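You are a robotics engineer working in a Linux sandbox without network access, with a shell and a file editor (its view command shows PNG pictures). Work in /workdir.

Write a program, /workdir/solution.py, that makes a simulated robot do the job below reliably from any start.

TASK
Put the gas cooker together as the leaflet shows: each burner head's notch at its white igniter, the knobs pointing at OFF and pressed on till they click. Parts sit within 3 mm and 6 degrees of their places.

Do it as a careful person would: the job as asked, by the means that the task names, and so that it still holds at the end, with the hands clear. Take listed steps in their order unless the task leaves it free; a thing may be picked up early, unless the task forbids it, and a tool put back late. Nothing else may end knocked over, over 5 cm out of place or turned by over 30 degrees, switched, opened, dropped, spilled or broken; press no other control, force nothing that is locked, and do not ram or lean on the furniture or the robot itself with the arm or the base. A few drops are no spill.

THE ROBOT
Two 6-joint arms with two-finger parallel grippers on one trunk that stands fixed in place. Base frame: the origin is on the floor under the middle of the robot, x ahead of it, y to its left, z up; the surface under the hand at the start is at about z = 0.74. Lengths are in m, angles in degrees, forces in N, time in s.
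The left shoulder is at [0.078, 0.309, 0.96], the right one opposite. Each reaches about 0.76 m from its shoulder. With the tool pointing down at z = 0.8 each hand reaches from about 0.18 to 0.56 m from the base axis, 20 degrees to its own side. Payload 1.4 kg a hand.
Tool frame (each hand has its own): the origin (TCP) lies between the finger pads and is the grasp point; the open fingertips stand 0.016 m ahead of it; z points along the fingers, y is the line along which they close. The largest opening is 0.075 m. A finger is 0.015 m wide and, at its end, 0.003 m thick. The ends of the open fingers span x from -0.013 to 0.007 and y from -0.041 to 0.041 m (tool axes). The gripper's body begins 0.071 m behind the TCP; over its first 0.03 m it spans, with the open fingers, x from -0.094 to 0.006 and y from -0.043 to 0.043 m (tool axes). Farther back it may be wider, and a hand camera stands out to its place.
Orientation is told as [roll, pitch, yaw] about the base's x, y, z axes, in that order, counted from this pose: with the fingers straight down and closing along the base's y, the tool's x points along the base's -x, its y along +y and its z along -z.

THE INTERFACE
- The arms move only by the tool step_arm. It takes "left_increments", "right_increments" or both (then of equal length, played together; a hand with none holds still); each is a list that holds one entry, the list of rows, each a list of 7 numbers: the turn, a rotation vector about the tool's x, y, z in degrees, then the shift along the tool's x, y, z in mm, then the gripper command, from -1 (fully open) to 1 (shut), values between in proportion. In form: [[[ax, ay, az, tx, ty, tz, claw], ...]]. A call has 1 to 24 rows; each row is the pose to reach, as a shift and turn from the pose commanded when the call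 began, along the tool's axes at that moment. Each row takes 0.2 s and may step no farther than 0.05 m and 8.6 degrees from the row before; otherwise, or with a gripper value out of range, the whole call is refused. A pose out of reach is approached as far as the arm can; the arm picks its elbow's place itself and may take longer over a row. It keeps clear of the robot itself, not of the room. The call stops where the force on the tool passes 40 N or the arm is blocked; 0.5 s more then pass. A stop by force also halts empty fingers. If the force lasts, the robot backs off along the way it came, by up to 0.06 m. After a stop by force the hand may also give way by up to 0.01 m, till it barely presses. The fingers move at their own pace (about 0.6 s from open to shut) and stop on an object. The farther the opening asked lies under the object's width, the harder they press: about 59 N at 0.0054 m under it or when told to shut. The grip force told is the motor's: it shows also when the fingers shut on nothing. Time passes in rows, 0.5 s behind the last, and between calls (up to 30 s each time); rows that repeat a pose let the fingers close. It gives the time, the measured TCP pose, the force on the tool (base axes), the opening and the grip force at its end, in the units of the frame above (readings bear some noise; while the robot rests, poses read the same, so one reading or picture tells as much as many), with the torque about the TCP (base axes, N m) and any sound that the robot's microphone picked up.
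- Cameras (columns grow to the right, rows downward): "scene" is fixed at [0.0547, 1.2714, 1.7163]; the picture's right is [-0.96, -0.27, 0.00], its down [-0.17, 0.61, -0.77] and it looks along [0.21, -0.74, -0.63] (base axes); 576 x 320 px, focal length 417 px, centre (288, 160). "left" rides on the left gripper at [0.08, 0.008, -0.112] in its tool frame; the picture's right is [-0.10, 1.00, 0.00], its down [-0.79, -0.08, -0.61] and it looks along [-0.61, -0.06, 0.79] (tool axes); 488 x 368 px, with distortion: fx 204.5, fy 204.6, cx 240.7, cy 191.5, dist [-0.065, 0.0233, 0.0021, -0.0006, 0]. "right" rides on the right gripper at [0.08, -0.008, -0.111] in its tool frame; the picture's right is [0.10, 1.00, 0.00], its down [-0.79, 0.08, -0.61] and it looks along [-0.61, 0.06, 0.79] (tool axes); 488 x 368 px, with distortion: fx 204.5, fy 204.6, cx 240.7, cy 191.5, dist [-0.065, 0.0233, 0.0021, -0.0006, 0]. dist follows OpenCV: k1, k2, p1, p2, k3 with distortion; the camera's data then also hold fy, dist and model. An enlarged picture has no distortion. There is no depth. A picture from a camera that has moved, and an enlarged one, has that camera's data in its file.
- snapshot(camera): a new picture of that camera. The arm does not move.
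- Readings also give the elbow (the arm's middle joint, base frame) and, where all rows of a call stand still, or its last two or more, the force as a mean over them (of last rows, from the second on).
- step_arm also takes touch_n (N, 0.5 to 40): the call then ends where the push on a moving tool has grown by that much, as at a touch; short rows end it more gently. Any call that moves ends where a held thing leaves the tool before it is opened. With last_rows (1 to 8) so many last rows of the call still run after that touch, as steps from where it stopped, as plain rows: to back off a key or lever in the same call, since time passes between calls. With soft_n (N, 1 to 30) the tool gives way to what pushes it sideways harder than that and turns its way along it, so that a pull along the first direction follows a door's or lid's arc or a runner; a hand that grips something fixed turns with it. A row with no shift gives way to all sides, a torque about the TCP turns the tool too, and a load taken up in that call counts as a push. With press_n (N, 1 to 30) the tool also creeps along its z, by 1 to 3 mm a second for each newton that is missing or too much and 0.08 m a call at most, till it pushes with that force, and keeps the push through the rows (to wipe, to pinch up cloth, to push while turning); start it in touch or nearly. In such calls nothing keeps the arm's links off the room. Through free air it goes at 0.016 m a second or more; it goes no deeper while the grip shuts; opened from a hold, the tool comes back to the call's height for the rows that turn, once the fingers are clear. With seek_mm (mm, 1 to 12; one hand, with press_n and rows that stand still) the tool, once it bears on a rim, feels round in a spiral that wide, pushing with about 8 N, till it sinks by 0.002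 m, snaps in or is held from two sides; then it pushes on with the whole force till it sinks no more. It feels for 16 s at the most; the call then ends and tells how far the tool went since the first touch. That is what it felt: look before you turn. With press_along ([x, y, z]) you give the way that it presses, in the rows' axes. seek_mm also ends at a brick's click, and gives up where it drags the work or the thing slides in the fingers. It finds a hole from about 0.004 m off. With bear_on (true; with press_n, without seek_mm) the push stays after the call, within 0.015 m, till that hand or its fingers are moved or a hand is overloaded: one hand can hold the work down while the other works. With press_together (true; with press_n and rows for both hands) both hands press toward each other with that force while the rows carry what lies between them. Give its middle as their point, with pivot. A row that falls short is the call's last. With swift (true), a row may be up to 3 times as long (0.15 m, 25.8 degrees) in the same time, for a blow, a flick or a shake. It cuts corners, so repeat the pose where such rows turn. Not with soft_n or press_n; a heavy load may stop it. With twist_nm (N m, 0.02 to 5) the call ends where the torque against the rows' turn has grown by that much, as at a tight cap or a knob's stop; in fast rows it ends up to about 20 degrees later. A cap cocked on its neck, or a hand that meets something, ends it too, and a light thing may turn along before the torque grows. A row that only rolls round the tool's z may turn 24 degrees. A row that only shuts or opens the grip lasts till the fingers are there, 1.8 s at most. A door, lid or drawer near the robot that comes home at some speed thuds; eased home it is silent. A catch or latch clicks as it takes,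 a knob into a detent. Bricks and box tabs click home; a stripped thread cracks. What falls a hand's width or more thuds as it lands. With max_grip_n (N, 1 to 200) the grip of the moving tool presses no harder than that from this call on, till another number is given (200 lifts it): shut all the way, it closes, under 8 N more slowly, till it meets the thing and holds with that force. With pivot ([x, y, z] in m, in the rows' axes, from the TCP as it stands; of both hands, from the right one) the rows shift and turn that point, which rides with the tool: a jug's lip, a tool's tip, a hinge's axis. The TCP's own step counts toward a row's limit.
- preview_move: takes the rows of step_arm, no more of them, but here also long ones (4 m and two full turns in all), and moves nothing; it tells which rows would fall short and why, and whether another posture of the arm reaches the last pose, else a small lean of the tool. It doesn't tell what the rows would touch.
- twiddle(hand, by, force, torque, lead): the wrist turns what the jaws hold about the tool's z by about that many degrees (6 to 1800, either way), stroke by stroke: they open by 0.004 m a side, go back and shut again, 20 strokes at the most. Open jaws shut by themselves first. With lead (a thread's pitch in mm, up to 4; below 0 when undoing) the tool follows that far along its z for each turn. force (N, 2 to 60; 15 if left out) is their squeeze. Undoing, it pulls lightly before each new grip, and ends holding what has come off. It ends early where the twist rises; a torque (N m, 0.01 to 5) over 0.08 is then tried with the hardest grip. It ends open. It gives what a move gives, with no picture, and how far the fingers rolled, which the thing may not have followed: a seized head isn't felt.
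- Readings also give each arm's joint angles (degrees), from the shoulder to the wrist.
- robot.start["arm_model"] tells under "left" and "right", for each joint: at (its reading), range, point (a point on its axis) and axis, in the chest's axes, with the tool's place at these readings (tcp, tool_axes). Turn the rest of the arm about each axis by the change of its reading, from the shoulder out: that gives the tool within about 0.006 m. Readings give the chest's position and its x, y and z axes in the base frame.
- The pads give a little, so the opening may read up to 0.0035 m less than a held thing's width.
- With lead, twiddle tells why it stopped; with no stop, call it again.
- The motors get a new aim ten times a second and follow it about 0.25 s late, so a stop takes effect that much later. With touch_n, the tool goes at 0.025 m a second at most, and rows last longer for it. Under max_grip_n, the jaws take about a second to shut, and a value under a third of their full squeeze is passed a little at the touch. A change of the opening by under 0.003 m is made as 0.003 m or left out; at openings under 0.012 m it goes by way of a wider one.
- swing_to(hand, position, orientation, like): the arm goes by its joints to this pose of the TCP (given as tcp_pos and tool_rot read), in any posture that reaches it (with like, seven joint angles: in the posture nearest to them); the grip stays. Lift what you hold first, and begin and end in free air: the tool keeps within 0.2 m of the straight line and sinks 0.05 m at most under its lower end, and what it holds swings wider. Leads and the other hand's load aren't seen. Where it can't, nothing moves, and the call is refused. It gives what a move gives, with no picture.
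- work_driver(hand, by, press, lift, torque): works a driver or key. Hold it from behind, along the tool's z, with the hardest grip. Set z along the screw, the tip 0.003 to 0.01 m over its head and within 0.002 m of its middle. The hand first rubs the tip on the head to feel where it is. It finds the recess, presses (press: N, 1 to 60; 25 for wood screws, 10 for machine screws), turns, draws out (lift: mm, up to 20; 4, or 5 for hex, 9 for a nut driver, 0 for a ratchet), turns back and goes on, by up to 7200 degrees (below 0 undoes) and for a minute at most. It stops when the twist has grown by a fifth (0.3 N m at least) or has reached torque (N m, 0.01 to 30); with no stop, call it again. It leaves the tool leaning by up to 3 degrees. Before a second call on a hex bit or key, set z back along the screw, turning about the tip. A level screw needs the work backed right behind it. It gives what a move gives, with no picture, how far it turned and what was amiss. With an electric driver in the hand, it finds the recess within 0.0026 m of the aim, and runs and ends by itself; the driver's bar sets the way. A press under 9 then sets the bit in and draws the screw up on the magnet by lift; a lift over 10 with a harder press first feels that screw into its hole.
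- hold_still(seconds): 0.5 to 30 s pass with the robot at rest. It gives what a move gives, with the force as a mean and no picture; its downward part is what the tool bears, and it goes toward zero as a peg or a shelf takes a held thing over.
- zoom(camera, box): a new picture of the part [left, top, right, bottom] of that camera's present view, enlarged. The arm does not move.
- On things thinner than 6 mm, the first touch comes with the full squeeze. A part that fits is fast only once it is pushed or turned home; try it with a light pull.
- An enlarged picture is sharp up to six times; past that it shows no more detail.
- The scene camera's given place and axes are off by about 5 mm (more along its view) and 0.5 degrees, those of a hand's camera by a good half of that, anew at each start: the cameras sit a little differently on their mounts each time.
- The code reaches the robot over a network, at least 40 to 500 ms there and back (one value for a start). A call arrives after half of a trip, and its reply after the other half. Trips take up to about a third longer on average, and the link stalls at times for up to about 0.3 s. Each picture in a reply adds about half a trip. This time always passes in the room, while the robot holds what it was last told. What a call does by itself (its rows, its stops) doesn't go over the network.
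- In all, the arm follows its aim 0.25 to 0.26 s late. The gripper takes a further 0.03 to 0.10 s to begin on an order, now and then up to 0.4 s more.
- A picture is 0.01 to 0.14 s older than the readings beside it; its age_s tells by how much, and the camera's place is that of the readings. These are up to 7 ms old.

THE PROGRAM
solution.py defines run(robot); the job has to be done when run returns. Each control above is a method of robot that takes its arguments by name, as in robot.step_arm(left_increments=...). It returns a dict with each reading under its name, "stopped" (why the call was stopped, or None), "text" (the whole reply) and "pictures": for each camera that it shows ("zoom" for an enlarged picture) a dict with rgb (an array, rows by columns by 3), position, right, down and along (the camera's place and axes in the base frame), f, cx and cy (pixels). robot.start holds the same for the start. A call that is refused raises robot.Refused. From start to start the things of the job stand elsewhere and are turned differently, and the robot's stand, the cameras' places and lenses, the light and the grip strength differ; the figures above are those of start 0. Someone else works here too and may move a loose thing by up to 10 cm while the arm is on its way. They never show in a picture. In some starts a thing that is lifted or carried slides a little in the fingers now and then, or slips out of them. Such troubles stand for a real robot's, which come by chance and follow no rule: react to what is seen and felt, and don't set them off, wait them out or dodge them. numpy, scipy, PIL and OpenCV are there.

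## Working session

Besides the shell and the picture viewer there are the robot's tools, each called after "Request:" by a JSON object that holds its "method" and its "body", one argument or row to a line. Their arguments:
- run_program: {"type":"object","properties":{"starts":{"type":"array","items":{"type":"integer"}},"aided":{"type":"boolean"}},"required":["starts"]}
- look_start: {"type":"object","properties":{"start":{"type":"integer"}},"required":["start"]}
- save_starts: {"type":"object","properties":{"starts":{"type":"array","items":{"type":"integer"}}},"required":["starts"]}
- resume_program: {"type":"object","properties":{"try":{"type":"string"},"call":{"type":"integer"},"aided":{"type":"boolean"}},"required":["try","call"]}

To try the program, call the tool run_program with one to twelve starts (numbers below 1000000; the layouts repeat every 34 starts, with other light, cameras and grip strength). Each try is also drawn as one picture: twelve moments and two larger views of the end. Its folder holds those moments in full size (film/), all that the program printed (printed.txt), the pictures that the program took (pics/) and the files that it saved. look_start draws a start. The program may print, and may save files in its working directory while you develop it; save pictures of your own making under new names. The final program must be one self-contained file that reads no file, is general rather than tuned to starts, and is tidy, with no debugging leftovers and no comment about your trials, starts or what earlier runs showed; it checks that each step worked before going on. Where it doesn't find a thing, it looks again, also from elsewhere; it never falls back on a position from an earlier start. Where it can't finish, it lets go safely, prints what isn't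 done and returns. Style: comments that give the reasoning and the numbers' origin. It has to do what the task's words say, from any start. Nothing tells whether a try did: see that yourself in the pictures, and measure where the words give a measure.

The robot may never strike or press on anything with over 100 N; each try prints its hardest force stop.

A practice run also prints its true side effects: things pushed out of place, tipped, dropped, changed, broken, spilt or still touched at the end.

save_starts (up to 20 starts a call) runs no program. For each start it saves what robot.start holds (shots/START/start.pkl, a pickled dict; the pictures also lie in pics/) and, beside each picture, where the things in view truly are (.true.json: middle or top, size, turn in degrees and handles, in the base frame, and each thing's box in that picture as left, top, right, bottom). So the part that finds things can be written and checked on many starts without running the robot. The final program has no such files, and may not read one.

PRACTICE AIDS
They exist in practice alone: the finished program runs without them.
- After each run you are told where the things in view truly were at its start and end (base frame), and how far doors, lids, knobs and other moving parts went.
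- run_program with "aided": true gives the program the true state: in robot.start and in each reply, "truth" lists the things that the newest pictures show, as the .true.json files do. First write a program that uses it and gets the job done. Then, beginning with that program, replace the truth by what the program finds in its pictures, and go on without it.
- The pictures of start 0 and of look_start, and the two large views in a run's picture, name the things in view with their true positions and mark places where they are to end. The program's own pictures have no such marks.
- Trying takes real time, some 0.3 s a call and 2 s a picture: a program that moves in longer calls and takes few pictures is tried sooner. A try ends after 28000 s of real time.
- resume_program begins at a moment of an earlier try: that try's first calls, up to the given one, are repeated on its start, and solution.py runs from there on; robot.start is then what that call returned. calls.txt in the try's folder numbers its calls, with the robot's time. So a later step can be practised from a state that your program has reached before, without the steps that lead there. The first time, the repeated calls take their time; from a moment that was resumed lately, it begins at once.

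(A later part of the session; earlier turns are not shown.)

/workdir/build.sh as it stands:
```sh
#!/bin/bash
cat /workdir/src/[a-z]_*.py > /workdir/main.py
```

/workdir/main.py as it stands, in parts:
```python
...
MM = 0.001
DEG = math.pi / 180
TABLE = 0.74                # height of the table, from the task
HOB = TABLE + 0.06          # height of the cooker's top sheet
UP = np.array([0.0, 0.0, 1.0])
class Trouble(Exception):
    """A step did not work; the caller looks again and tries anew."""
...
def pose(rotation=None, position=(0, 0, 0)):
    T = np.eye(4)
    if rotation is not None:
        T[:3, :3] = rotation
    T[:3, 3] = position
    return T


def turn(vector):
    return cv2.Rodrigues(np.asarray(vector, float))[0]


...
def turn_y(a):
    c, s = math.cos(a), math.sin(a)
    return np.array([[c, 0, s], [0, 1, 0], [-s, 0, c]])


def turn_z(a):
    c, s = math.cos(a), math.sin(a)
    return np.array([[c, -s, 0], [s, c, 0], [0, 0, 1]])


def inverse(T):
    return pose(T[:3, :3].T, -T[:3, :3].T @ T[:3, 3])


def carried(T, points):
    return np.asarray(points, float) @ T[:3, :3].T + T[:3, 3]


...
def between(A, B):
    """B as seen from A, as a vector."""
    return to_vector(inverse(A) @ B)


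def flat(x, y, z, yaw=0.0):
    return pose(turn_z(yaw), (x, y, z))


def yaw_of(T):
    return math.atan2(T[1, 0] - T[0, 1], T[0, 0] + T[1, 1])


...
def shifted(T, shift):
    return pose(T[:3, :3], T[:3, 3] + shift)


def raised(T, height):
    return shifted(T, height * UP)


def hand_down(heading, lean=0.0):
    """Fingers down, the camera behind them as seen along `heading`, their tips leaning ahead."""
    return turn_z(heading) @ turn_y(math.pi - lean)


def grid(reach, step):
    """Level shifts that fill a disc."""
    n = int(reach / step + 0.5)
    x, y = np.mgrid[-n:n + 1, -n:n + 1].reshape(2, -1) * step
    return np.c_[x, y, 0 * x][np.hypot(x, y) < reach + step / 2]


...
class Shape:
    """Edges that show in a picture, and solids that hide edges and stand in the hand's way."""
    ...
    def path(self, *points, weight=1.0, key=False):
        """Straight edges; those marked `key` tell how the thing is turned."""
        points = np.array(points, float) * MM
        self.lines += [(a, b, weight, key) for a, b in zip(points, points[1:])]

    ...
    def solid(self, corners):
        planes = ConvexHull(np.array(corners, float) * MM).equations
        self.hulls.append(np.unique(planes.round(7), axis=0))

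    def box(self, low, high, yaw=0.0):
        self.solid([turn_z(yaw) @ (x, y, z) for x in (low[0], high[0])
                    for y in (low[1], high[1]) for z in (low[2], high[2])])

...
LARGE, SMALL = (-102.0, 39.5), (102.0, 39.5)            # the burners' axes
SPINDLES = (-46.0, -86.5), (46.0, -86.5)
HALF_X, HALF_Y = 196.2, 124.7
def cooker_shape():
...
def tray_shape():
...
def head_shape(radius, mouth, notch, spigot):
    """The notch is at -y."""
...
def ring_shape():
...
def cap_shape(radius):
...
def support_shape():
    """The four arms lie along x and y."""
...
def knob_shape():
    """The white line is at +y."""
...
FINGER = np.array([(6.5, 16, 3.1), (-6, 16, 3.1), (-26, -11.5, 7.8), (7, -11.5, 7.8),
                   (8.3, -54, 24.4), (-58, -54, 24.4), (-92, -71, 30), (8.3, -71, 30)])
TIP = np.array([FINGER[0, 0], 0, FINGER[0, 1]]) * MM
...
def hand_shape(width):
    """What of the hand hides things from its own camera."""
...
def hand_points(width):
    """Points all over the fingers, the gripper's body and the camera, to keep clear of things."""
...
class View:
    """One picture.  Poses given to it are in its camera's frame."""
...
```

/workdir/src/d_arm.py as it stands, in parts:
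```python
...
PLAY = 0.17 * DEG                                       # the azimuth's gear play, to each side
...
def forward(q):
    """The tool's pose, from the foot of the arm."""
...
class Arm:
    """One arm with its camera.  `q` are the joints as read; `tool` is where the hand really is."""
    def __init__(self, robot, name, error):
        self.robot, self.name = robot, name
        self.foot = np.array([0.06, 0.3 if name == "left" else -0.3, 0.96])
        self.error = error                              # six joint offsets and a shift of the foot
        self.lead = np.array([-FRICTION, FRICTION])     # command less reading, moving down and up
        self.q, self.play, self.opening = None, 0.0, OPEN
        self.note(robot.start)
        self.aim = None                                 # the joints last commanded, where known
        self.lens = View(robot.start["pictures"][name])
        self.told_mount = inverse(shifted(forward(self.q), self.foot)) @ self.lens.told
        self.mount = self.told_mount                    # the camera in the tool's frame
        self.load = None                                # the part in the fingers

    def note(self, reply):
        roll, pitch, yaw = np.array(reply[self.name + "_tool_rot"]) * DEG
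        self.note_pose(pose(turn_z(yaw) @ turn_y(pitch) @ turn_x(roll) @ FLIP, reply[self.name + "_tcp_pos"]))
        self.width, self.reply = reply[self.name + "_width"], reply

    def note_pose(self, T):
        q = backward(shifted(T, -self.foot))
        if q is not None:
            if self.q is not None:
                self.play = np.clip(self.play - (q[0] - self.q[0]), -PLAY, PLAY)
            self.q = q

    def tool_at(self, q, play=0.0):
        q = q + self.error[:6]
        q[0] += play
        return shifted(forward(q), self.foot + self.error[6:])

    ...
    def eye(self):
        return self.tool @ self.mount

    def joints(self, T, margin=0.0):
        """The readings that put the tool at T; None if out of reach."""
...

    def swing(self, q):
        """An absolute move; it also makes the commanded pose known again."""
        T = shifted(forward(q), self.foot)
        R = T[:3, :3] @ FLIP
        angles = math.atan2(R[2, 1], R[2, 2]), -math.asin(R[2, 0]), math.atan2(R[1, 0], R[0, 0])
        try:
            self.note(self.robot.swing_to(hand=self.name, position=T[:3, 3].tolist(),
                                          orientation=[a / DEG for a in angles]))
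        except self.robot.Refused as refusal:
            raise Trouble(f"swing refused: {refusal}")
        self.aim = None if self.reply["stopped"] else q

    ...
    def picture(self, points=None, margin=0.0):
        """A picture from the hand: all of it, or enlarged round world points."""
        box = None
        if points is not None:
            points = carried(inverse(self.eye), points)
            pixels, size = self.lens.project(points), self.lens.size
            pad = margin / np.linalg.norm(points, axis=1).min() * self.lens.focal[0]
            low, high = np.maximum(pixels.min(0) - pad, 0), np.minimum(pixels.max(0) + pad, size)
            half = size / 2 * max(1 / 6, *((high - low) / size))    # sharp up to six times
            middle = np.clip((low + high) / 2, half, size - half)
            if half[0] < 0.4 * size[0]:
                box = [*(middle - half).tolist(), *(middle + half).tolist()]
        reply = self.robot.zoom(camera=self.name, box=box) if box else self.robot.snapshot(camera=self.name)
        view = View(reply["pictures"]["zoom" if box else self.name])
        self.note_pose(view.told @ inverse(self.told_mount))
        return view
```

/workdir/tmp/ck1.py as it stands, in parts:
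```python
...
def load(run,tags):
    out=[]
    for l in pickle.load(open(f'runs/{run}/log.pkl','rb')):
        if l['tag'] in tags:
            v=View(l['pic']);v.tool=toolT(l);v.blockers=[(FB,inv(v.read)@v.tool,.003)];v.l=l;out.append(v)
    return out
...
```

View /workdir/tmp/m.png

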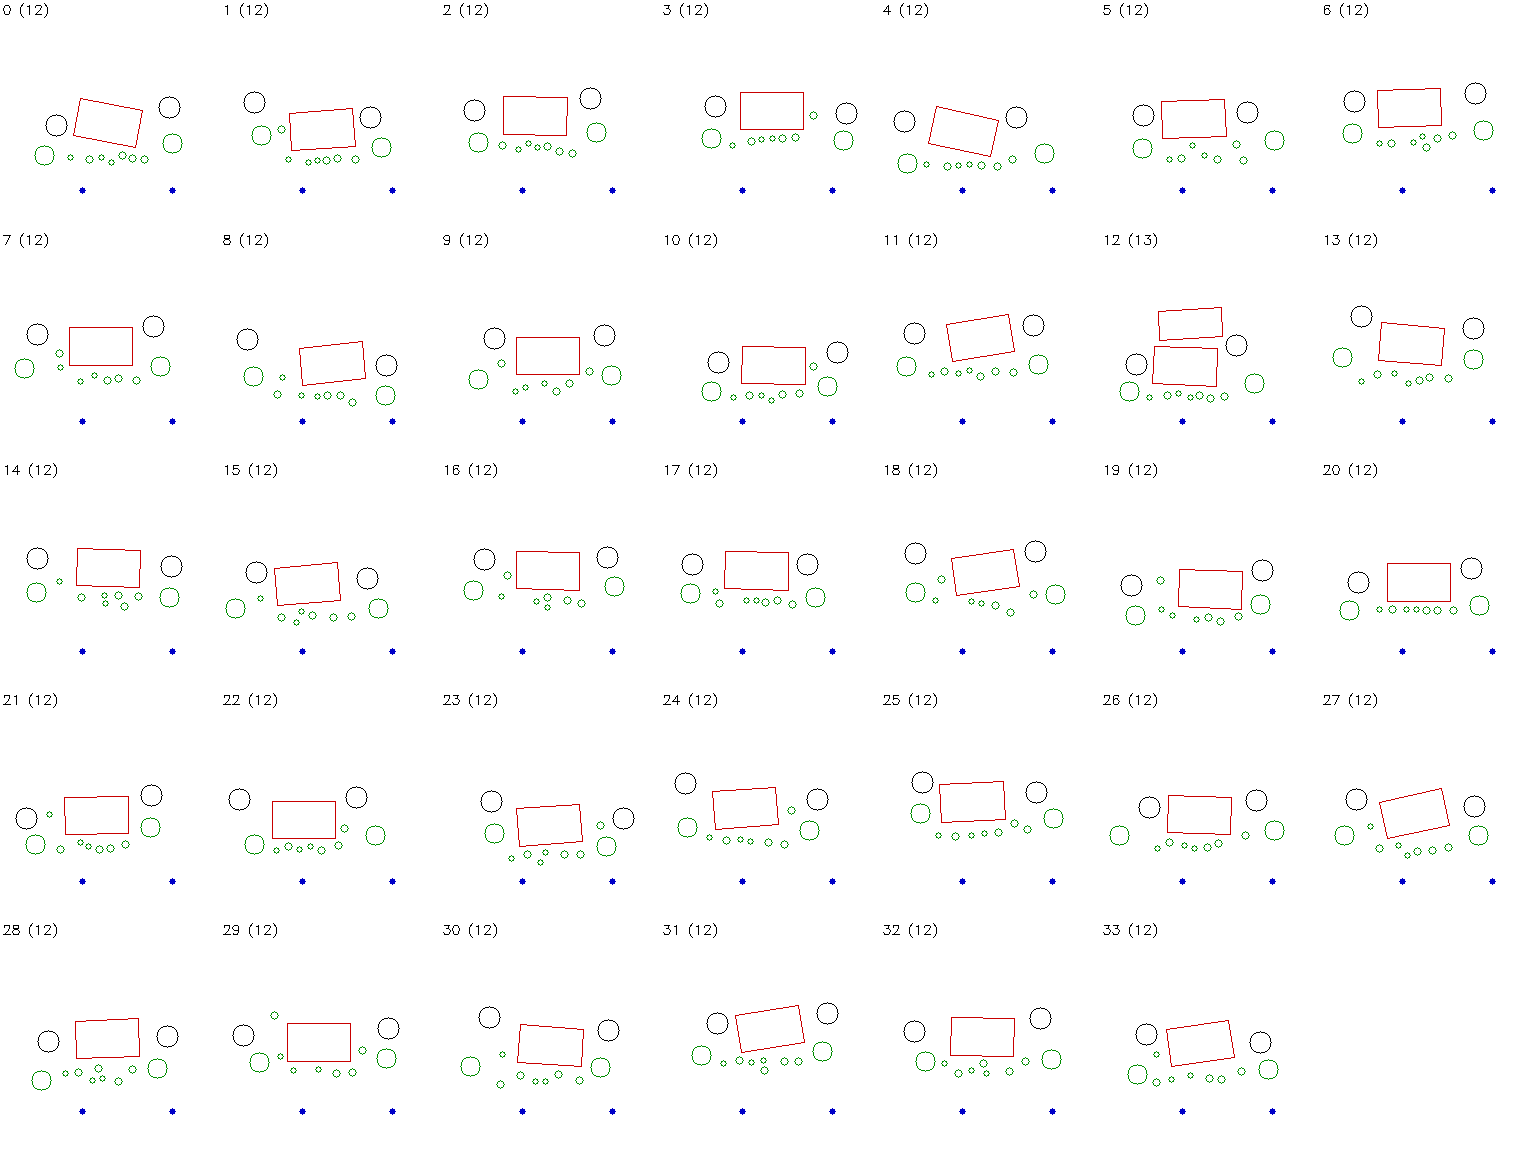

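```bash
cd /workdir/src; python3 - <<'E'
s=open('d_arm.py').read()
old=s[s.index("    def note(self, reply):"):s.index("    def tool_at(")]
new='''    def note(self, reply):
        j, side = np.array(reply[self.name + "_joint angles"]) * DEG, np.sign(-self.foot[1])
        q = np.array([side * j[0], j[1], j[3], j[4], side * (j[5] - 90 * DEG), side * j[6]])
        if self.q is not None:                          # the arm trails the motor by the play
            self.play = np.clip(self.play - (q[0] - self.q[0]), -PLAY, PLAY)
        self.q, self.width, self.reply = q, reply[self.name + "_width"], reply

'''
s=s.replace(old,new)
s=s.replace('''        view = View(reply["pictures"]["zoom" if box else self.name])
        self.note_pose(view.told @ inverse(self.told_mount))
        return view
''','''        return View(reply["pictures"]["zoom" if box else self.name])
''')
s=s.replace('''        self.told_mount = inverse(shifted(forward(self.q), self.foot)) @ self.lens.told
        self.mount = self.told_mount                    # the camera in the tool's frame
''','''        self.mount = inverse(self.tool) @ self.lens.told    # the camera in the tool's frame
''')
s=s.replace('''    def swing(self, q):''','''    def joints_near(self, T):
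        """Joints for T; where that is out of reach, for a pose that leans out more and lies nearer."""
        out = (T[:3, 3] - self.foot) * (1, 1, 0)
        out /= np.linalg.norm(out)
        for k in range(25):
            q = self.joints(pose(turn(np.cross(out, UP) * k * 2 * DEG) @ T[:3, :3], T[:3, 3] - k * 2 * MM * out))
            if q is not None:
                return q
        raise Trouble("out of reach")

    def swing(self, q):''')
open('d_arm.py','w').write(s)
E
cat > e_kinds.py <<'E'
# ---------------------------------------------------------------- the parts

HEADINGS = 36                                           # grasps are tried every 10 degrees


class Grasp:
    """The tool's pose in the part's frame, and the way the fingers come off it."""

    def __init__(self, place, back=UP, cost=0.0):
        self.place, self.back, self.cost = place, back, cost

    def turned(self, step):
        Z = flat(0, 0, 0, step * 2 * math.pi / HEADINGS)
        return Grasp(Z @ self.place, Z[:3, :3] @ self.back, self.cost)

    def tool(self, part_place, off=0.0):
        return part_place @ shifted(self.place, off * self.back)


def side_grasps(depth, along=(0,), leans=(-25, -12, 0, 12, 24, 34)):
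    """The pads upright, the fingertips reaching down to `depth` (mm over the part's foot).

    Leaning about the closing line leaves the part level and adds to the arm's reach."""
    grasps = []
    for lean in leans:
        R = hand_down(0, lean * DEG)
        # The part's axis passes where the fingertip is deepest.
        pad = R @ (0.25 + 4.5 * np.clip(lean / 30, -1, 1), 0, 16)
        lowest = min((R @ (x, 0, z))[2] for x, z, _ in FINGER[:2])
        for x in along:
            grasps.append(Grasp(pose(R, np.array([x - pad[0], 0, depth - lowest]) * MM), cost=0.4 * (lean / 30) ** 2))
    return grasps


def wall_grasps(slope=35, radius=60.5, depth=7):
    """The tray's wall between the pads, the fingers sloping as it does."""
    grasps = []
    for roll in (-90, 90):
        for lean in (-12, 0, 12):
            R = hand_down(0, slope * DEG) @ turn_z(roll * DEG) @ turn_y(-lean * DEG)
            tip = np.array([-radius, 0, depth + abs(lean) / 12]) * MM
            grasps.append(Grasp(pose(R, tip - R @ (0, 0, TIP[2])), -hand_down(0, slope * DEG)[:, 2], abs(lean) / 60))
    return grasps


class Kind:
    """What holds for all parts of one sort; lengths are given in mm.

    folds: how many turns about its axis look alike, 0 for a round part;
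    span, opening: the fingers' width on the part and on the way to it;
    seated: the height of its foot over the top sheet when it is home;
    entry, hover: how far above that it begins to go on, and is clear of everything at its seat."""

    def __init__(self, name, shape, radius, height, folds, grasps, steps, span, opening, seated, entry, hover, yaw=0):
        self.name, self.shape, self.folds, self.grasps, self.steps = name, shape, folds, grasps, list(steps)
        self.radius, self.height, self.span, self.opening, self.seated, self.entry, self.hover = (
            v * MM for v in (radius, height, span, opening, seated, entry, hover))
        self.yaw = yaw * DEG
        self.members = [(shape, np.eye(4))]
        self.turns = range(0, HEADINGS, HEADINGS // folds if folds else 1)
        rim = [turn_z(a) @ (self.radius, 0, 0) for a in np.arange(0, 360, 20) * DEG]
        self.points = np.array([p * k + z * UP for p in rim for k, z in ((1, 0), (0.5, 0), (1, self.height))])


ANY = range(HEADINGS)
NOT_AT_NOTCH = [k for k in ANY if 5 <= k % 18 <= 13]    # the igniter stands out of the notch
TRAY = Kind("tray", tray_shape(), 68, 14, 0, wall_grasps(), ANY, 3, 13, 0, 6, 45)
LARGE_HEAD = Kind("large head", head_shape(28.5, 18.83, 5.18, 14.4), 28.5, 26, 1, side_grasps(13), NOT_AT_NOTCH,
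                  56, 70, 6.75, 13.5, 38)
SMALL_HEAD = Kind("small head", head_shape(22.5, 13.85, 4.1, 10.4), 22.5, 26, 1, side_grasps(13), NOT_AT_NOTCH,
                  44, 58, 6.75, 13.5, 38)
RING = Kind("flame ring", ring_shape(), 28.5, 15, 0, side_grasps(6), ANY, 56, 70, 26.75, 6, 30)
LARGE_CAP = Kind("large cap", cap_shape(29.5), 29.5, 14, 0, side_grasps(4), ANY, 59, 72, 36.75, 5, 30)
SMALL_CAP = Kind("small cap", cap_shape(23.5), 23.5, 14, 0, side_grasps(4), ANY, 47, 60, 27.75, 5, 30)
SUPPORT = Kind("pan support", support_shape(), 78, 59, 4, side_grasps(45, (-54, 54)), range(0, HEADINGS, 9),
               3, 22, 0, 14, 60, yaw=45)
KNOB = Kind("knob", knob_shape(), 18, 21, 1, side_grasps(10.5), (9, 27), 11, 25, 3, 11.5, 35)

# The leaflet's steps in their order; within a step the order is free.
STEPS = ([(TRAY, LARGE), (TRAY, SMALL)], [(LARGE_HEAD, LARGE), (SMALL_HEAD, SMALL)], [(RING, LARGE)],
         [(LARGE_CAP, LARGE), (SMALL_CAP, SMALL)], [(SUPPORT, LARGE), (SUPPORT, SMALL)],
         [(KNOB, SPINDLES[0]), (KNOB, SPINDLES[1])])
WANTED = [kind for step in STEPS for kind, _ in step]
KINDS = list(dict.fromkeys(WANTED))


class Part:
    def __init__(self, kind, place):
        self.kind = kind
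        self.place = place                              # in the room, while it lies loose
        self.seat = None                                # in the cooker's frame, once it is on
        self.held = None                                # in the tool's frame, while it is carried


E
cat > f_world.py <<'E'
# ---------------------------------------------------------------- what is where

COOKER = cooker_shape()


def fixed_shapes():
    """The table and the robot's own platform and mast."""
    s = Shape()
    s.box((-500, -1500, 0), (1500, 1500, TABLE / MM))
    body = Shape()
    body.box((-200, -420, 885), (125, 420, 925))
    body.box((-200, -80, 925), (60, 80, 1600))
    return s, body


TABLE_TOP, BODY = fixed_shapes()
LEAFLET = Shape()                                       # room left for the leaflet that leans behind the cooker
LEAFLET.solid([(x, y, z) for x in (-290, 290) for y, z in ((165, -60), (450, -60), (270, 220), (450, 220))])


class World:
    """The things, and a Kalman filter for both arms' errors and the cooker's x, y and yaw."""

    def __init__(self, robot):
        self.state = np.zeros(21)
        arm_doubt = [*np.array([1, 2, 2.5, 3, 1, 1.5]) * DEG, 3 * MM, 3 * MM, 3 * MM]
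        self.covariance = np.diag(np.array(2 * arm_doubt + [0.1, 0.1, 0.3]) ** 2)
        self.arms = Arm(robot, "left", self.state[:9]), Arm(robot, "right", self.state[9:18])
        self.cooker_known = False
        self.parts = []

    @property
    def cooker(self):
        return flat(self.state[18], self.state[19], HOB, self.state[20])

    def where(self, part):
        return part.place if part.seat is None else self.cooker @ part.seat

    def assembly(self, but=None):
        """The cooker with the parts that are on it."""
        return [(COOKER, np.eye(4))] + [(p.kind.shape, p.seat) for p in self.parts if p.seat is not None and p is not but]

    def things(self, but=()):
        found = [(p.kind.shape, self.where(p)) for p in self.parts if p.held is None and p not in but]
        return found + [(COOKER, self.cooker)] * self.cooker_known

    def obstacles(self, arm, but=()):
        found = self.things(but) + [(BODY, np.eye(4))]
        if self.cooker_known:
            C = self.cooker
            found.append((LEAFLET, C if C[:3, 1] @ C[:3, 3] > HOB * C[2, 1] else C @ flat(0, 0, 0, math.pi)))
        return [(shape, inverse(T)) for shape, T in found]

    def blockers(self, arm, things=()):
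        """What may hide edges from this hand's camera."""
        back, tool = inverse(arm.eye), inverse(arm.mount)
        found = [(hand_shape(arm.width), tool, 1.5 * MM)] + [(shape, back @ T, 2 * MM) for shape, T in things]
        if arm.load:
            found.append((arm.load.kind.shape, tool @ arm.load.held, 1.5 * MM))
        return found

    def learn(self, arm, seen, level=None):
        """Correct the arm's errors by a sighting of the cooker, or of a part that lies at `level`."""
        covariance = 4 * seen.covariance                # neighbouring edge points err alike
        if level is not None:
            covariance += np.diag([0.05, 0.05, 0, 0, 0, 0.5]) ** 2

        def miss():
            return between(arm.eye, (self.cooker if level is None else level) @ inverse(seen.place))

        residual, rate = miss(), np.zeros((6, len(self.state)))
        for i in range(len(self.state)):
            self.state[i] += 1e-5
            rate[:, i] = (residual - miss()) * 1e5
            self.state[i] -= 1e-5
        R, p = seen.place[:3, :3], seen.place[:3, 3]
        spread = np.block([[R, np.cross(p, R.T).T], [0 * R, R]])
        # The joints' sag, which the filter leaves out, amounts to about 1 mm and 0.35 degrees.
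        noise = spread @ covariance @ spread.T + np.diag([MM] * 3 + [0.35 * DEG] * 3) ** 2
        total = rate @ self.covariance @ rate.T + noise
        if residual @ np.linalg.solve(total, residual) > 50:
            return False
        gain = self.covariance @ rate.T @ np.linalg.inv(total)
        self.state += gain @ residual
        self.covariance -= gain @ rate @ self.covariance
        return True

    def doubt(self, arm):
        """How far the camera's direction may still be off."""
        first = 9 * self.arms.index(arm)
        pitch = self.covariance[first + 1:first + 4, first + 1:first + 4].sum()
        return math.sqrt(pitch + self.covariance[first + 4, first + 4] + (0.5 * DEG) ** 2)


def clearance(points, obstacles):
    """The least distance of each set of points (the last two axes) from the obstacles."""
    every = points.reshape(-1, 3)
    gaps = np.full(len(every), 1.0)
    for shape, back in obstacles:
        gaps = np.minimum(gaps, shape.gaps(carried(back, every)))
    return gaps.reshape(points.shape[:-1]).min(-1)


E
cd ..; ./build.sh; python3 -c "
import main;print(len(main.hand_points(.05)))"
```

```text
188
```

```bash
cd /workdir/src; python3 - <<'E'
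s=open('e_kinds.py').read()
a=s.index("class Grasp:");b=s.index("# The leaflet's steps")
s=s[:a]+'''ANY = range(HEADINGS)


class Grasp:
    """The tool's pose in the part's frame, and the way the fingers come off it.

    span, opening: the fingers' width on the part and on the way to it;
    steps: the headings at which it can be used; fits: whether it is firm enough to put the part on."""

    def __init__(self, place, back, cost, span, opening, steps=ANY, fits=True):
        self.place, self.back, self.cost, self.steps, self.fits = place, back, cost, steps, fits
        self.span, self.opening = span, opening

    def turned(self, step):
        Z = flat(0, 0, 0, step * 2 * math.pi / HEADINGS)
        return Grasp(Z @ self.place, Z[:3, :3] @ self.back, self.cost, self.span, self.opening)

    def tool(self, part_place, off=0.0):
        return part_place @ shifted(self.place, off * self.back)


def side_grasps(depth, span, opening, steps=ANY, along=0, fits=True):
    """The pads upright, the fingertips reaching down to `depth` (mm over the part's foot).

    Leaning about the closing line leaves the part level; leaning out adds to the arm's reach, and
    leaning in keeps the camera off the robot's platform."""
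    grasps = []
    for lean in (-25, -12, 0, 12, 24, 34):
        R = hand_down(0, lean * DEG)
        pad = R @ (0.25 + 4.5 * np.clip(lean / 30, -1, 1), 0, 16)   # where the fingertip is deepest
        lowest = min((R @ (x, 0, z))[2] for x, z, _ in FINGER[:2])
        place = pose(R, np.array([along - pad[0], 0, depth - lowest]) * MM)
        grasps.append(Grasp(place, UP, 0.3 * (lean / 30) ** 2, span * MM, opening * MM, steps, fits))
    return grasps


def wall_grasps(slope=35, radius=60.5, depth=7):
    """The tray's wall between the pads, the fingers sloping as it does."""
    grasps = []
    sloped = hand_down(0, slope * DEG)
    for roll in (-90, 90):
        for lean in (-12, 0, 12):
            R = sloped @ turn_z(roll * DEG) @ turn_y(-lean * DEG)
            tip = np.array([-radius, 0, depth + abs(lean) / 12]) * MM
            grasps.append(Grasp(pose(R, tip - R @ (0, 0, TIP[2])), -sloped[:, 2], abs(lean) / 60, 3 * MM, 13 * MM))
    return grasps


class Kind:
    """What holds for all parts of one sort; lengths are given in mm.

    folds: how many turns about its axis look alike, 0 for a round part;
    seated: the height of its foot over the top sheet when it is home, `yaw` its turn there;
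    entry, hover: how far above that it begins to go on, and is clear of everything at its seat."""

    def __init__(self, name, shape, radius, height, folds, seated, entry, hover, grasps, yaw=0):
        self.name, self.shape, self.folds, self.grasps, self.yaw = name, shape, folds, grasps, yaw * DEG
        self.radius, self.height, self.seated, self.entry, self.hover = (
            v * MM for v in (radius, height, seated, entry, hover))
        self.members = [(shape, np.eye(4))]
        self.turns = range(0, HEADINGS, HEADINGS // folds if folds else 1)
        rim = [turn_z(a) @ (self.radius, 0, 0) for a in np.arange(0, 360, 20) * DEG]
        self.points = np.array([p * k + z * UP for p in rim for k, z in ((1, 0), (0.5, 0), (1, self.height))])


OFF_NOTCH = [k for k in ANY if k % 18 <= 13 and k % 18 >= 5] + [k for k in ANY if k % 18 in (4, 14)]
ARMS = range(0, HEADINGS, HEADINGS // 4)
TRAY = Kind("tray", tray_shape(), 68, 14, 0, 0, 6, 45, wall_grasps())
LARGE_HEAD = Kind("large head", head_shape(28.5, 18.83, 5.18, 14.4), 28.5, 26, 1, 6.75, 13.5, 38,
                  side_grasps(13, 56, 70, OFF_NOTCH))
SMALL_HEAD = Kind("small head", head_shape(22.5, 13.85, 4.1, 10.4), 22.5, 26, 1, 6.75, 13.5, 38,
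                  side_grasps(13, 44, 58, OFF_NOTCH))
RING = Kind("flame ring", ring_shape(), 28.5, 15, 0, 26.75, 6, 30, side_grasps(6, 56, 70))
LARGE_CAP = Kind("large cap", cap_shape(29.5), 29.5, 14, 0, 36.75, 5, 30, side_grasps(4, 59, 72))
SMALL_CAP = Kind("small cap", cap_shape(23.5), 23.5, 14, 0, 27.75, 5, 30, side_grasps(4, 47, 60))
SUPPORT = Kind("pan support", support_shape(), 78, 59, 4, 0, 14, 60,
               side_grasps(45, 3, 22, ARMS, -54) + side_grasps(45, 3, 22, ARMS, 54), yaw=45)
KNOB = Kind("knob", knob_shape(), 18, 21, 1, 3, 11.5, 35,
            side_grasps(10.5, 11, 25, (9, 27)) + side_grasps(3, 35, 48, fits=False))

'''+s[b:]
s=s.replace("OFF_NOTCH = [k for k in ANY if k % 18 <= 13 and k % 18 >= 5] + [k for k in ANY if k % 18 in (4, 14)]","OFF_NOTCH = [k for k in ANY if 4 <= k % 18 <= 14]       # no finger within 40 degrees of the notch")
s=s.replace("every 10 degrees\n\n\nANY","every 10 degrees\nANY")
open('e_kinds.py','w').write(s)
E
cat > g_plan.py <<'E'
# ---------------------------------------------------------------- choosing hand, grasp and way

class Plan:
    """Take the part with this arm and grasp to `seat` on the cooker, or else to `spot` on the table."""

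    def __init__(self, cost, arm=None, grasp=None, seat=None, spot=None):
        self.cost, self.arm, self.grasp, self.seat, self.spot = cost, arm, grasp, seat, spot


def strain(q):
    """What a posture costs: little in mid range, about 1 where a joint nears its end."""
    _, _, elbow, pitch, yaw, roll = q / DEG
    return (max(0, (50 - elbow) / 25) ** 2 + 0.5 * max(0, (abs(pitch) - 72) / 12) ** 2
            + (yaw / 70) ** 2 + 0.5 * (roll / 100) ** 4)


def grasp_costs(arm, kind, place, obstacles, turns=(0,), rise=0.0):
    """The cost of each heading and grasp of a part at `place`; infinite where the hand cannot get to it."""
    costs = np.full((HEADINGS, len(kind.grasps)), np.inf)
    if np.linalg.norm(place[:3, 3] - arm.foot) > 0.85:
        return costs
    near = [(shape, back) for shape, back in obstacles if shape.gaps(carried(back, [place[:3, 3]]))[0] < 0.3]
    for v, grasp in enumerate(kind.grasps):
        steps, tools = [], []
        for step in {(k + t) % HEADINGS for k in grasp.steps for t in turns}:
            turned = grasp.turned(step)
            T, above = turned.tool(place), turned.tool(place, 0.03)
            postures = [arm.joints(P, 2 * DEG) for P in (T, above, raised(T, rise))]
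            if all(q is not None for q in postures):
                costs[step, v] = grasp.cost + max(map(strain, postures))
                steps.append(step)
                tools += [T, above]
        if steps:
            hand = hand_points(grasp.opening)
            gaps = clearance(np.array([carried(T, hand) for T in tools]), near).reshape(-1, 2).min(1)
            costs[steps, v] += np.where(gaps < 2.5 * MM, np.inf, 2 * np.maximum(0, 1.5 - gaps / (8 * MM)) ** 2)
    return costs


def allowed(kind, fitting):
    """0 for the headings and grasps that may be used, infinite for the others."""
    return np.array([[0 if k in g.steps and (g.fits or not fitting) else np.inf for g in kind.grasps] for k in ANY])


def free_spots(world, part, movers, fitters):
    """Some free places on the table that lie well for an arm that has the part and one that can put it on."""
    spots = grid(0.7, 0.02) + (0.4, 0.15, TABLE)
    spots = spots[(spots[:, :2] @ world.ground[:, :2].T + world.ground[:, 2]).max(1) < -part.kind.radius]
    room = np.full(len(spots), 0.05)
    for shape, back in world.obstacles(but=[part]):
        if shape is not BODY:
            room = np.minimum(room, shape.gaps(carried(back, spots + 8 * MM * UP)) - part.kind.radius)
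    for other in world.parts:
        if other is not part and other.seat is None:
            distance = np.linalg.norm(spots - other.place[:3, 3], axis=1)
            room = np.minimum(room, distance - other.kind.radius - part.kind.radius)

    def stretch(arms):                                  # an arm works best 0.3 to 0.42 m from its foot
        return np.min([np.maximum(0, np.abs(np.linalg.norm((spots - a.foot)[:, :2], axis=1) - 0.36) - 0.06)
                       for a in arms], axis=0)

    score = (stretch(movers) + stretch(fitters) + 2 * np.maximum(0, 0.28 - spots[:, 0]) - 2 * room
             + 0.1 * np.linalg.norm(spots - part.place[:3, 3], axis=1))
    score[room < 12 * MM] = np.inf
    chosen = []
    while len(chosen) < 6 and np.isfinite(score.min()):
        chosen.append(spots[np.argmin(score)])
        score[np.linalg.norm(spots - chosen[-1], axis=1) < 0.05] = np.inf
    return chosen


def make_plan(world, part, seat, shunned=()):
    """The cheapest way to bring the part to its seat, if need be by way of the table.

    `shunned` are (arm, tool pose) of grasps that have failed; grasps near them cost more."""
    kind = part.kind
    place = world.where(part)
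    under = [p for p in world.parts if p.seat is not None and p.kind is not SUPPORT]
    around = world.obstacles(but=[part])
    take, give = {}, {}
    for arm in world.arms:
        take[arm] = grasp_costs(arm, kind, place, world.obstacles(but=[part] + under))
        for step, v in zip(*np.nonzero(np.isfinite(take[arm]))):
            for bad_arm, T in shunned:
                way = between(T, kind.grasps[v].turned(step).tool(place))
                take[arm][step, v] += 3 * (bad_arm is arm and np.linalg.norm(way[3:]) < 16 * DEG)
        costs = grasp_costs(arm, kind, world.cooker @ seat, world.obstacles(but=[part] + under), kind.turns, kind.hover)
        give[arm] = np.array([np.roll(costs, -t, 0) for t in kind.turns]) + allowed(kind, True)

    best = Plan(np.inf)
    for arm in world.arms:
        total = take[arm] + give[arm]
        t, step, v = np.unravel_index(np.argmin(total), total.shape)
        if total[t, step, v] < best.cost:
            best = Plan(total[t, step, v], arm, kind.grasps[v].turned(step),
                        seat=seat @ flat(0, 0, 0, kind.turns[t] * 2 * math.pi / HEADINGS))
    detour = 2.0                                        # what putting it down on the way costs
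    movers = [arm for arm in world.arms if np.isfinite(take[arm].min())]
    fitters = [arm for arm in world.arms if give[arm].min() < min(g.min() for g in give.values()) + 0.5]
    if best.cost < detour + 0.5 or not movers or not fitters:
        return best
    for spot in free_spots(world, part, movers, fitters):
        there = {arm: grasp_costs(arm, kind, pose(position=spot), around, ANY) for arm in {*movers, *fitters}}
        for yaw in ANY:
            onward = min((np.roll(there[arm], -yaw, 0) + give[arm]).min() for arm in fitters)
            for arm in movers:
                total = take[arm] + np.roll(there[arm], -yaw, 0) + onward + detour
                step, v = np.unravel_index(np.argmin(total), total.shape)
                if total[step, v] < best.cost:
                    best = Plan(total[step, v], arm, kind.grasps[v].turned(step),
                                spot=flat(*spot, yaw * 2 * math.pi / HEADINGS))
    return best


def find_way(world, arm, goal):
    """Joint angles from here to the goal: up, across as low as is safe, and down."""
    start = arm.tool
    points = hand_points(max(arm.width, arm.opening))
    if arm.load:
        points = np.vstack([points, carried(arm.load.held, arm.load.kind.points)])
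    obstacles = world.obstacles() + [(TABLE_TOP, np.eye(4))]
    end = arm.joints(goal)
    if end is None:
        raise Trouble("out of reach")

    def climb(T, height):
        return [arm.joints_near(raised(T, z)) for z in np.arange(height - T[2, 3], 1e-4, -0.02)[::-1]]

    ways = []
    for height in np.arange(min(start[2, 3], goal[2, 3]), 1.03, 0.015):
        up, down = [arm.q] + climb(start, height), climb(goal, height)[::-1] + [end]
        count = 2 + int(np.abs(down[0] - up[-1]).max() / (2.5 * DEG))
        across = list(np.linspace(up[-1], down[0], count))
        gap = clearance(np.array([carried(arm.tool_at(q), points) for q in across]), obstacles).min()
        ways.append((gap, up[1:] + across[1:] + down[1:]))
        if gap > 18 * MM:
            break
    gap, way = max(ways, key=lambda w: w[0])
    if gap < 3 * MM:
        raise Trouble("no clear way")
    return way


E
sed -i 's/def obstacles(self, arm, but=()):/def obstacles(self, but=()):/' f_world.py
python3 - <<'E'
s=open('/workdir/src/f_world.py').read()
s=s.replace("        self.parts = []\n","        self.parts = []\n        self.ground = None                              # lines round the part of the table that is known to be there\n")
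s=s.replace('''    def assembly(self''','''    def note_ground(self):
        """Wherever things stand, and between them, there is table."""
        corners = [(x * HALF_X * MM, y * HALF_Y * MM, 0) for x in (-1, 1) for y in (-1, 1)]
        points = [carried(self.cooker, corners)] + [carried(p.place, p.kind.points) for p in self.parts]
        self.ground = ConvexHull(np.vstack(points)[:, :2]).equations

    def assembly(self''')
open('/workdir/src/f_world.py','w').write(s)
E
cd ..; ./build.sh; cat > tmp/plan.py <<'E'
import sys,pickle,time;sys.path[:0]=['/workdir','/workdir/tmp']
from main import *
from lay import things,cooker
NAMES={'burner tray':TRAY,'large burner head':LARGE_HEAD,'small burner head':SMALL_HEAD,'brass flame ring':RING,'large burner cap':LARGE_CAP,'small burner cap':SMALL_CAP,'pan support':SUPPORT,'control knob':KNOB}
class Rb: pass
def fill(w,T):
    C=cooker(T);w.state[18:]=C[0,3],C[1,3],yaw_of(C);w.cooker_known=True
    w.parts=[Part(NAMES[t['name']],flat(*t['centre'][:2],TABLE,t['yaw']*DEG+NAMES[t['name']].yaw)) for t in T if t['name'] in NAMES]
    w.note_ground()
def desc(w,p,plan):
    if not np.isfinite(plan.cost): return 'NONE'
    g=plan.grasp;a=plan.arm;q0=a.joints(g.tool(w.where(p)));q1=a.joints(g.tool(plan.spot if plan.seat is None else w.cooker@plan.seat))
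    return '%s%.1f%s l%d e%d/%d r%d/%d'%(a.name[0].upper(),plan.cost,'*' if plan.seat is None else '',math.acos(-g.place[2,2])/DEG+.5,q0[2]/DEG,q1[2]/DEG,q0[5]/DEG,q1[5]/DEG)
if __name__=='__main__':
  for s in map(int,sys.argv[1:]):
    r=Rb();r.start=pickle.load(open(f'shots/{s}/start.pkl','rb'));w=World(r);fill(w,things(s));t0=time.time();out=[]
    for step in STEPS:
        for kind,at in sorted(step,key=lambda j:-carried(w.cooker,[j[1][0]*MM,0,0])[1]):
            p=max([p for p in w.parts if p.kind is kind and p.seat is None],key=lambda p:p.place[1,3])
            seat=flat(at[0]*MM,at[1]*MM,kind.seated,kind.yaw);o=[]
            for _ in range(4):
                plan=make_plan(w,p,seat);o.append(desc(w,p,plan))
                if plan.spot is None: break
                p.place=plan.spot
            p.seat=seat
            if len(o)>1 or plan.cost>1.8: out.append(kind.name+': '+' > '.join(o))
    print(s,'%.0fs'%(time.time()-t0),' | '.join(out),flush=True)
E
python3 tmp/plan.py $(seq 0 2 33) > tmp/p0.txt & python3 tmp/plan.py $(seq 1 2 33) > tmp/p1.txt; wait; sort -n tmp/p0.txt tmp/p1.txt | sed -E 's/ e[0-9]+\/[0-9]+ r-?[0-9]+\/-?[0-9]+//g'
```

```text
0 2s tray: NONE | tray: NONE
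1 5s tray: NONE | tray: NONE | knob: L2.3* l0 > L0.2 l0
2 6s tray: NONE | tray: NONE | large head: L2.0 l24 | small head: L2.9* l0 > L0.8 l24 | pan support: R3.2* l34 > L0.4 l24 | knob: L2.2* l0 > L0.2 l0
3 6s tray: NONE | tray: NONE | large head: R3.1* l12 > L0.8 l34 | small head: NONE | small cap: NONE | pan support: R3.3* l12 > L1.2 l34 | knob: L2.4* l0 > L0.3 l12
4 2s tray: NONE | tray: NONE
5 6s tray: NONE | tray: NONE | small head: L2.0* l0 > L0.0 l0 | knob: L3.4* l0 > L1.3 l34
6 4s tray: NONE | tray: NONE | large head: R3.0* l0 > L0.8 l34 | small head: L3.2* l0 > L1.1 l34 | pan support: NONE | pan support: R3.7* l34 > L0.9 l34
7 2s tray: NONE | tray: NONE | small head: L2.9* l0 > L0.9 l34 | pan support: NONE
8 6s tray: NONE | tray: NONE | knob: L2.3* l0 > L0.3 l12 | knob: L2.7* l0 > L0.6 l24
9 2s tray: NONE | tray: NONE
10 4s tray: NONE | tray: NONE | knob: L2.2* l0 > L0.2 l0
11 1s tray: NONE | tray: NONE | pan support: R2.2 l34 | knob: NONE | knob: NONE
12 7s tray: NONE | tray: NONE | knob: L2.5* l0 > L0.3 l12 | knob: L2.4* l0 > L0.3 l12
13 6s tray: NONE | tray: NONE | pan support: NONE | knob: L3.5* l0 > L1.4 l34 | knob: L3.4* l0 > L1.4 l34
14 2s tray: NONE | tray: NONE | small head: NONE | small cap: NONE | pan support: NONE | pan support: NONE
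15 4s tray: NONE | tray: NONE | knob: L2.2* l0 > L0.2 l0
16 2s tray: NONE | tray: NONE | small head: NONE | small cap: NONE | pan support: NONE | pan support: R3.8* l34 > L1.0 l34
17 2s tray: NONE | tray: NONE | pan support: R3.2* l24 > L0.8 l34
18 5s tray: NONE | tray: NONE | small head: NONE | small cap: NONE | pan support: NONE | pan support: NONE | knob: L2.4* l0 > L0.3 l12
19 2s tray: NONE | tray: NONE
20 2s tray: NONE | tray: NONE
21 2s tray: NONE | tray: NONE
22 6s tray: NONE | tray: NONE | pan support: NONE | pan support: R2.5* l24 > L0.1 l0 | knob: L2.6* l12 > L0.2 l0
23 6s tray: NONE | tray: NONE | flame ring: R2.0* l0 > L0.0 l0 | knob: L2.2* l0 > L0.2 l0
24 6s tray: NONE | tray: NONE | large head: R2.9* l24 > L0.4 l24 | pan support: NONE | pan support: R2.5* l12 > L0.4 l24 | knob: L2.2* l0 > L0.2 l0
25 4s tray: NONE | tray: NONE | pan support: NONE | knob: L3.7* l0 > L1.6 l34 | knob: NONE
26 2s tray: NONE | tray: NONE
27 3s tray: NONE | tray: NONE | pan support: R2.2* l0 > L0.1 l12
28 4s tray: NONE | tray: NONE | knob: L2.2* l0 > L0.2 l0
29 2s tray: NONE | tray: NONE | large cap: NONE
30 2s tray: NONE | tray: NONE
31 2s tray: NONE | tray: NONE | small head: NONE | small cap: NONE | pan support: NONE
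32 3s tray: NONE | tray: NONE | large head: R2.5* l0 > L0.4 l24 | small head: L2.9* l0 > L0.8 l34
33 2s tray: NONE | tray: NONE
```

```bash
cd /workdir; cat > tmp/reach.py <<'E'
import sys,pickle,time;sys.path[:0]=['/workdir','/workdir/tmp']
from plan import *
def minlean(arm,place,depth,along,headings,rise):
    for lean in range(0,75,2):
        R=hand_down(0,lean*DEG)
        for h in headings:
            T=place@flat(0,0,0,h*DEG)@pose(R,np.array([along,0,depth])*MM-R@TIP)
            if arm.joints(T,2*DEG) is not None and arm.joints(raised(T,rise),2*DEG) is not None: return lean
    return 99
for s in range(34):
    r=Rb();r.start=pickle.load(open(f'shots/{s}/start.pkl','rb'));w=World(r);fill(w,things(s));C=w.cooker;o=[]
    ml=lambda *a:min(minlean(arm,*a) for arm in w.arms)
    A=range(0,360,10)
    o.append('burn %d %d'%tuple(ml(C@flat(b[0]*MM,b[1]*MM,.028),4,-2,A,.015) for b in(LARGE,SMALL)))
    o.append('supseat %d %d'%tuple(ml(C@flat(b[0]*MM,b[1]*MM,0,45*DEG),48,-66,(0,90,180,270),.025) for b in(LARGE,SMALL)))
    o.append('knobs %d %d'%tuple(ml(C@flat(b[0]*MM,b[1]*MM,.003),10,-2,(90,270),.02) for b in SPINDLES))
    for p in w.parts:
        if p.kind is SUPPORT:
            up=min(ml(p.place@flat(0,0,0,k*90*DEG)@flat(-.075,0,0),35,5,range(-40,41,10),.01) for k in range(4))
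            o.append('sup %d/%d/%d'%(ml(p.place,45,-54,(0,90,180,270),.01),ml(p.place,48,-66,(0,90,180,270),.01),up))
        elif p.kind is not TRAY:
            l=ml(p.place,4,-2,A,.02)
            if l>26: o.append('%s %d'%(p.kind.name,l))
    if max(int(x) for x in __import__('re').findall(r'\d+',' '.join(o)))>32: print(s,' | '.join(o))
E
python3 tmp/reach.py
```

```text
3 burn 26 38 | supseat 20 28 | knobs 0 8 | sup 16/12/10 | sup 0/0/0
6 burn 28 32 | supseat 24 26 | knobs 0 2 | sup 48/46/34 | sup 30/28/26
7 burn 16 26 | supseat 8 16 | knobs 0 0 | sup 34/30/26 | sup 38/36/28
11 burn 28 0 | supseat 16 0 | knobs 48 40 | sup 32/30/28 | sup 32/30/26
13 burn 0 0 | supseat 0 0 | knobs 32 30 | sup 60/56/48 | sup 22/20/20
14 burn 30 40 | supseat 28 32 | knobs 4 10 | sup 40/38/34 | sup 10/8/0
16 burn 26 36 | supseat 20 28 | knobs 0 6 | sup 38/36/28 | sup 26/24/22
17 burn 26 30 | supseat 20 22 | knobs 0 0 | sup 34/30/28 | sup 18/16/14
18 burn 20 34 | supseat 10 24 | knobs 0 4 | sup 44/42/40 | sup 40/38/32
22 burn 0 0 | supseat 0 0 | knobs 0 0 | sup 46/44/34 | sup 18/16/14
24 burn 0 18 | supseat 4 8 | knobs 0 0 | sup 54/50/48 | sup 6/4/0
25 burn 0 0 | supseat 4 0 | knobs 36 32 | sup 40/38/36 | sup 20/18/16
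29 burn 0 16 | supseat 0 6 | knobs 0 0 | large cap 42 | sup 26/24/22 | sup 6/4/0
31 burn 24 42 | supseat 14 30 | knobs 0 12 | sup 20/18/16 | sup 30/28/26
```

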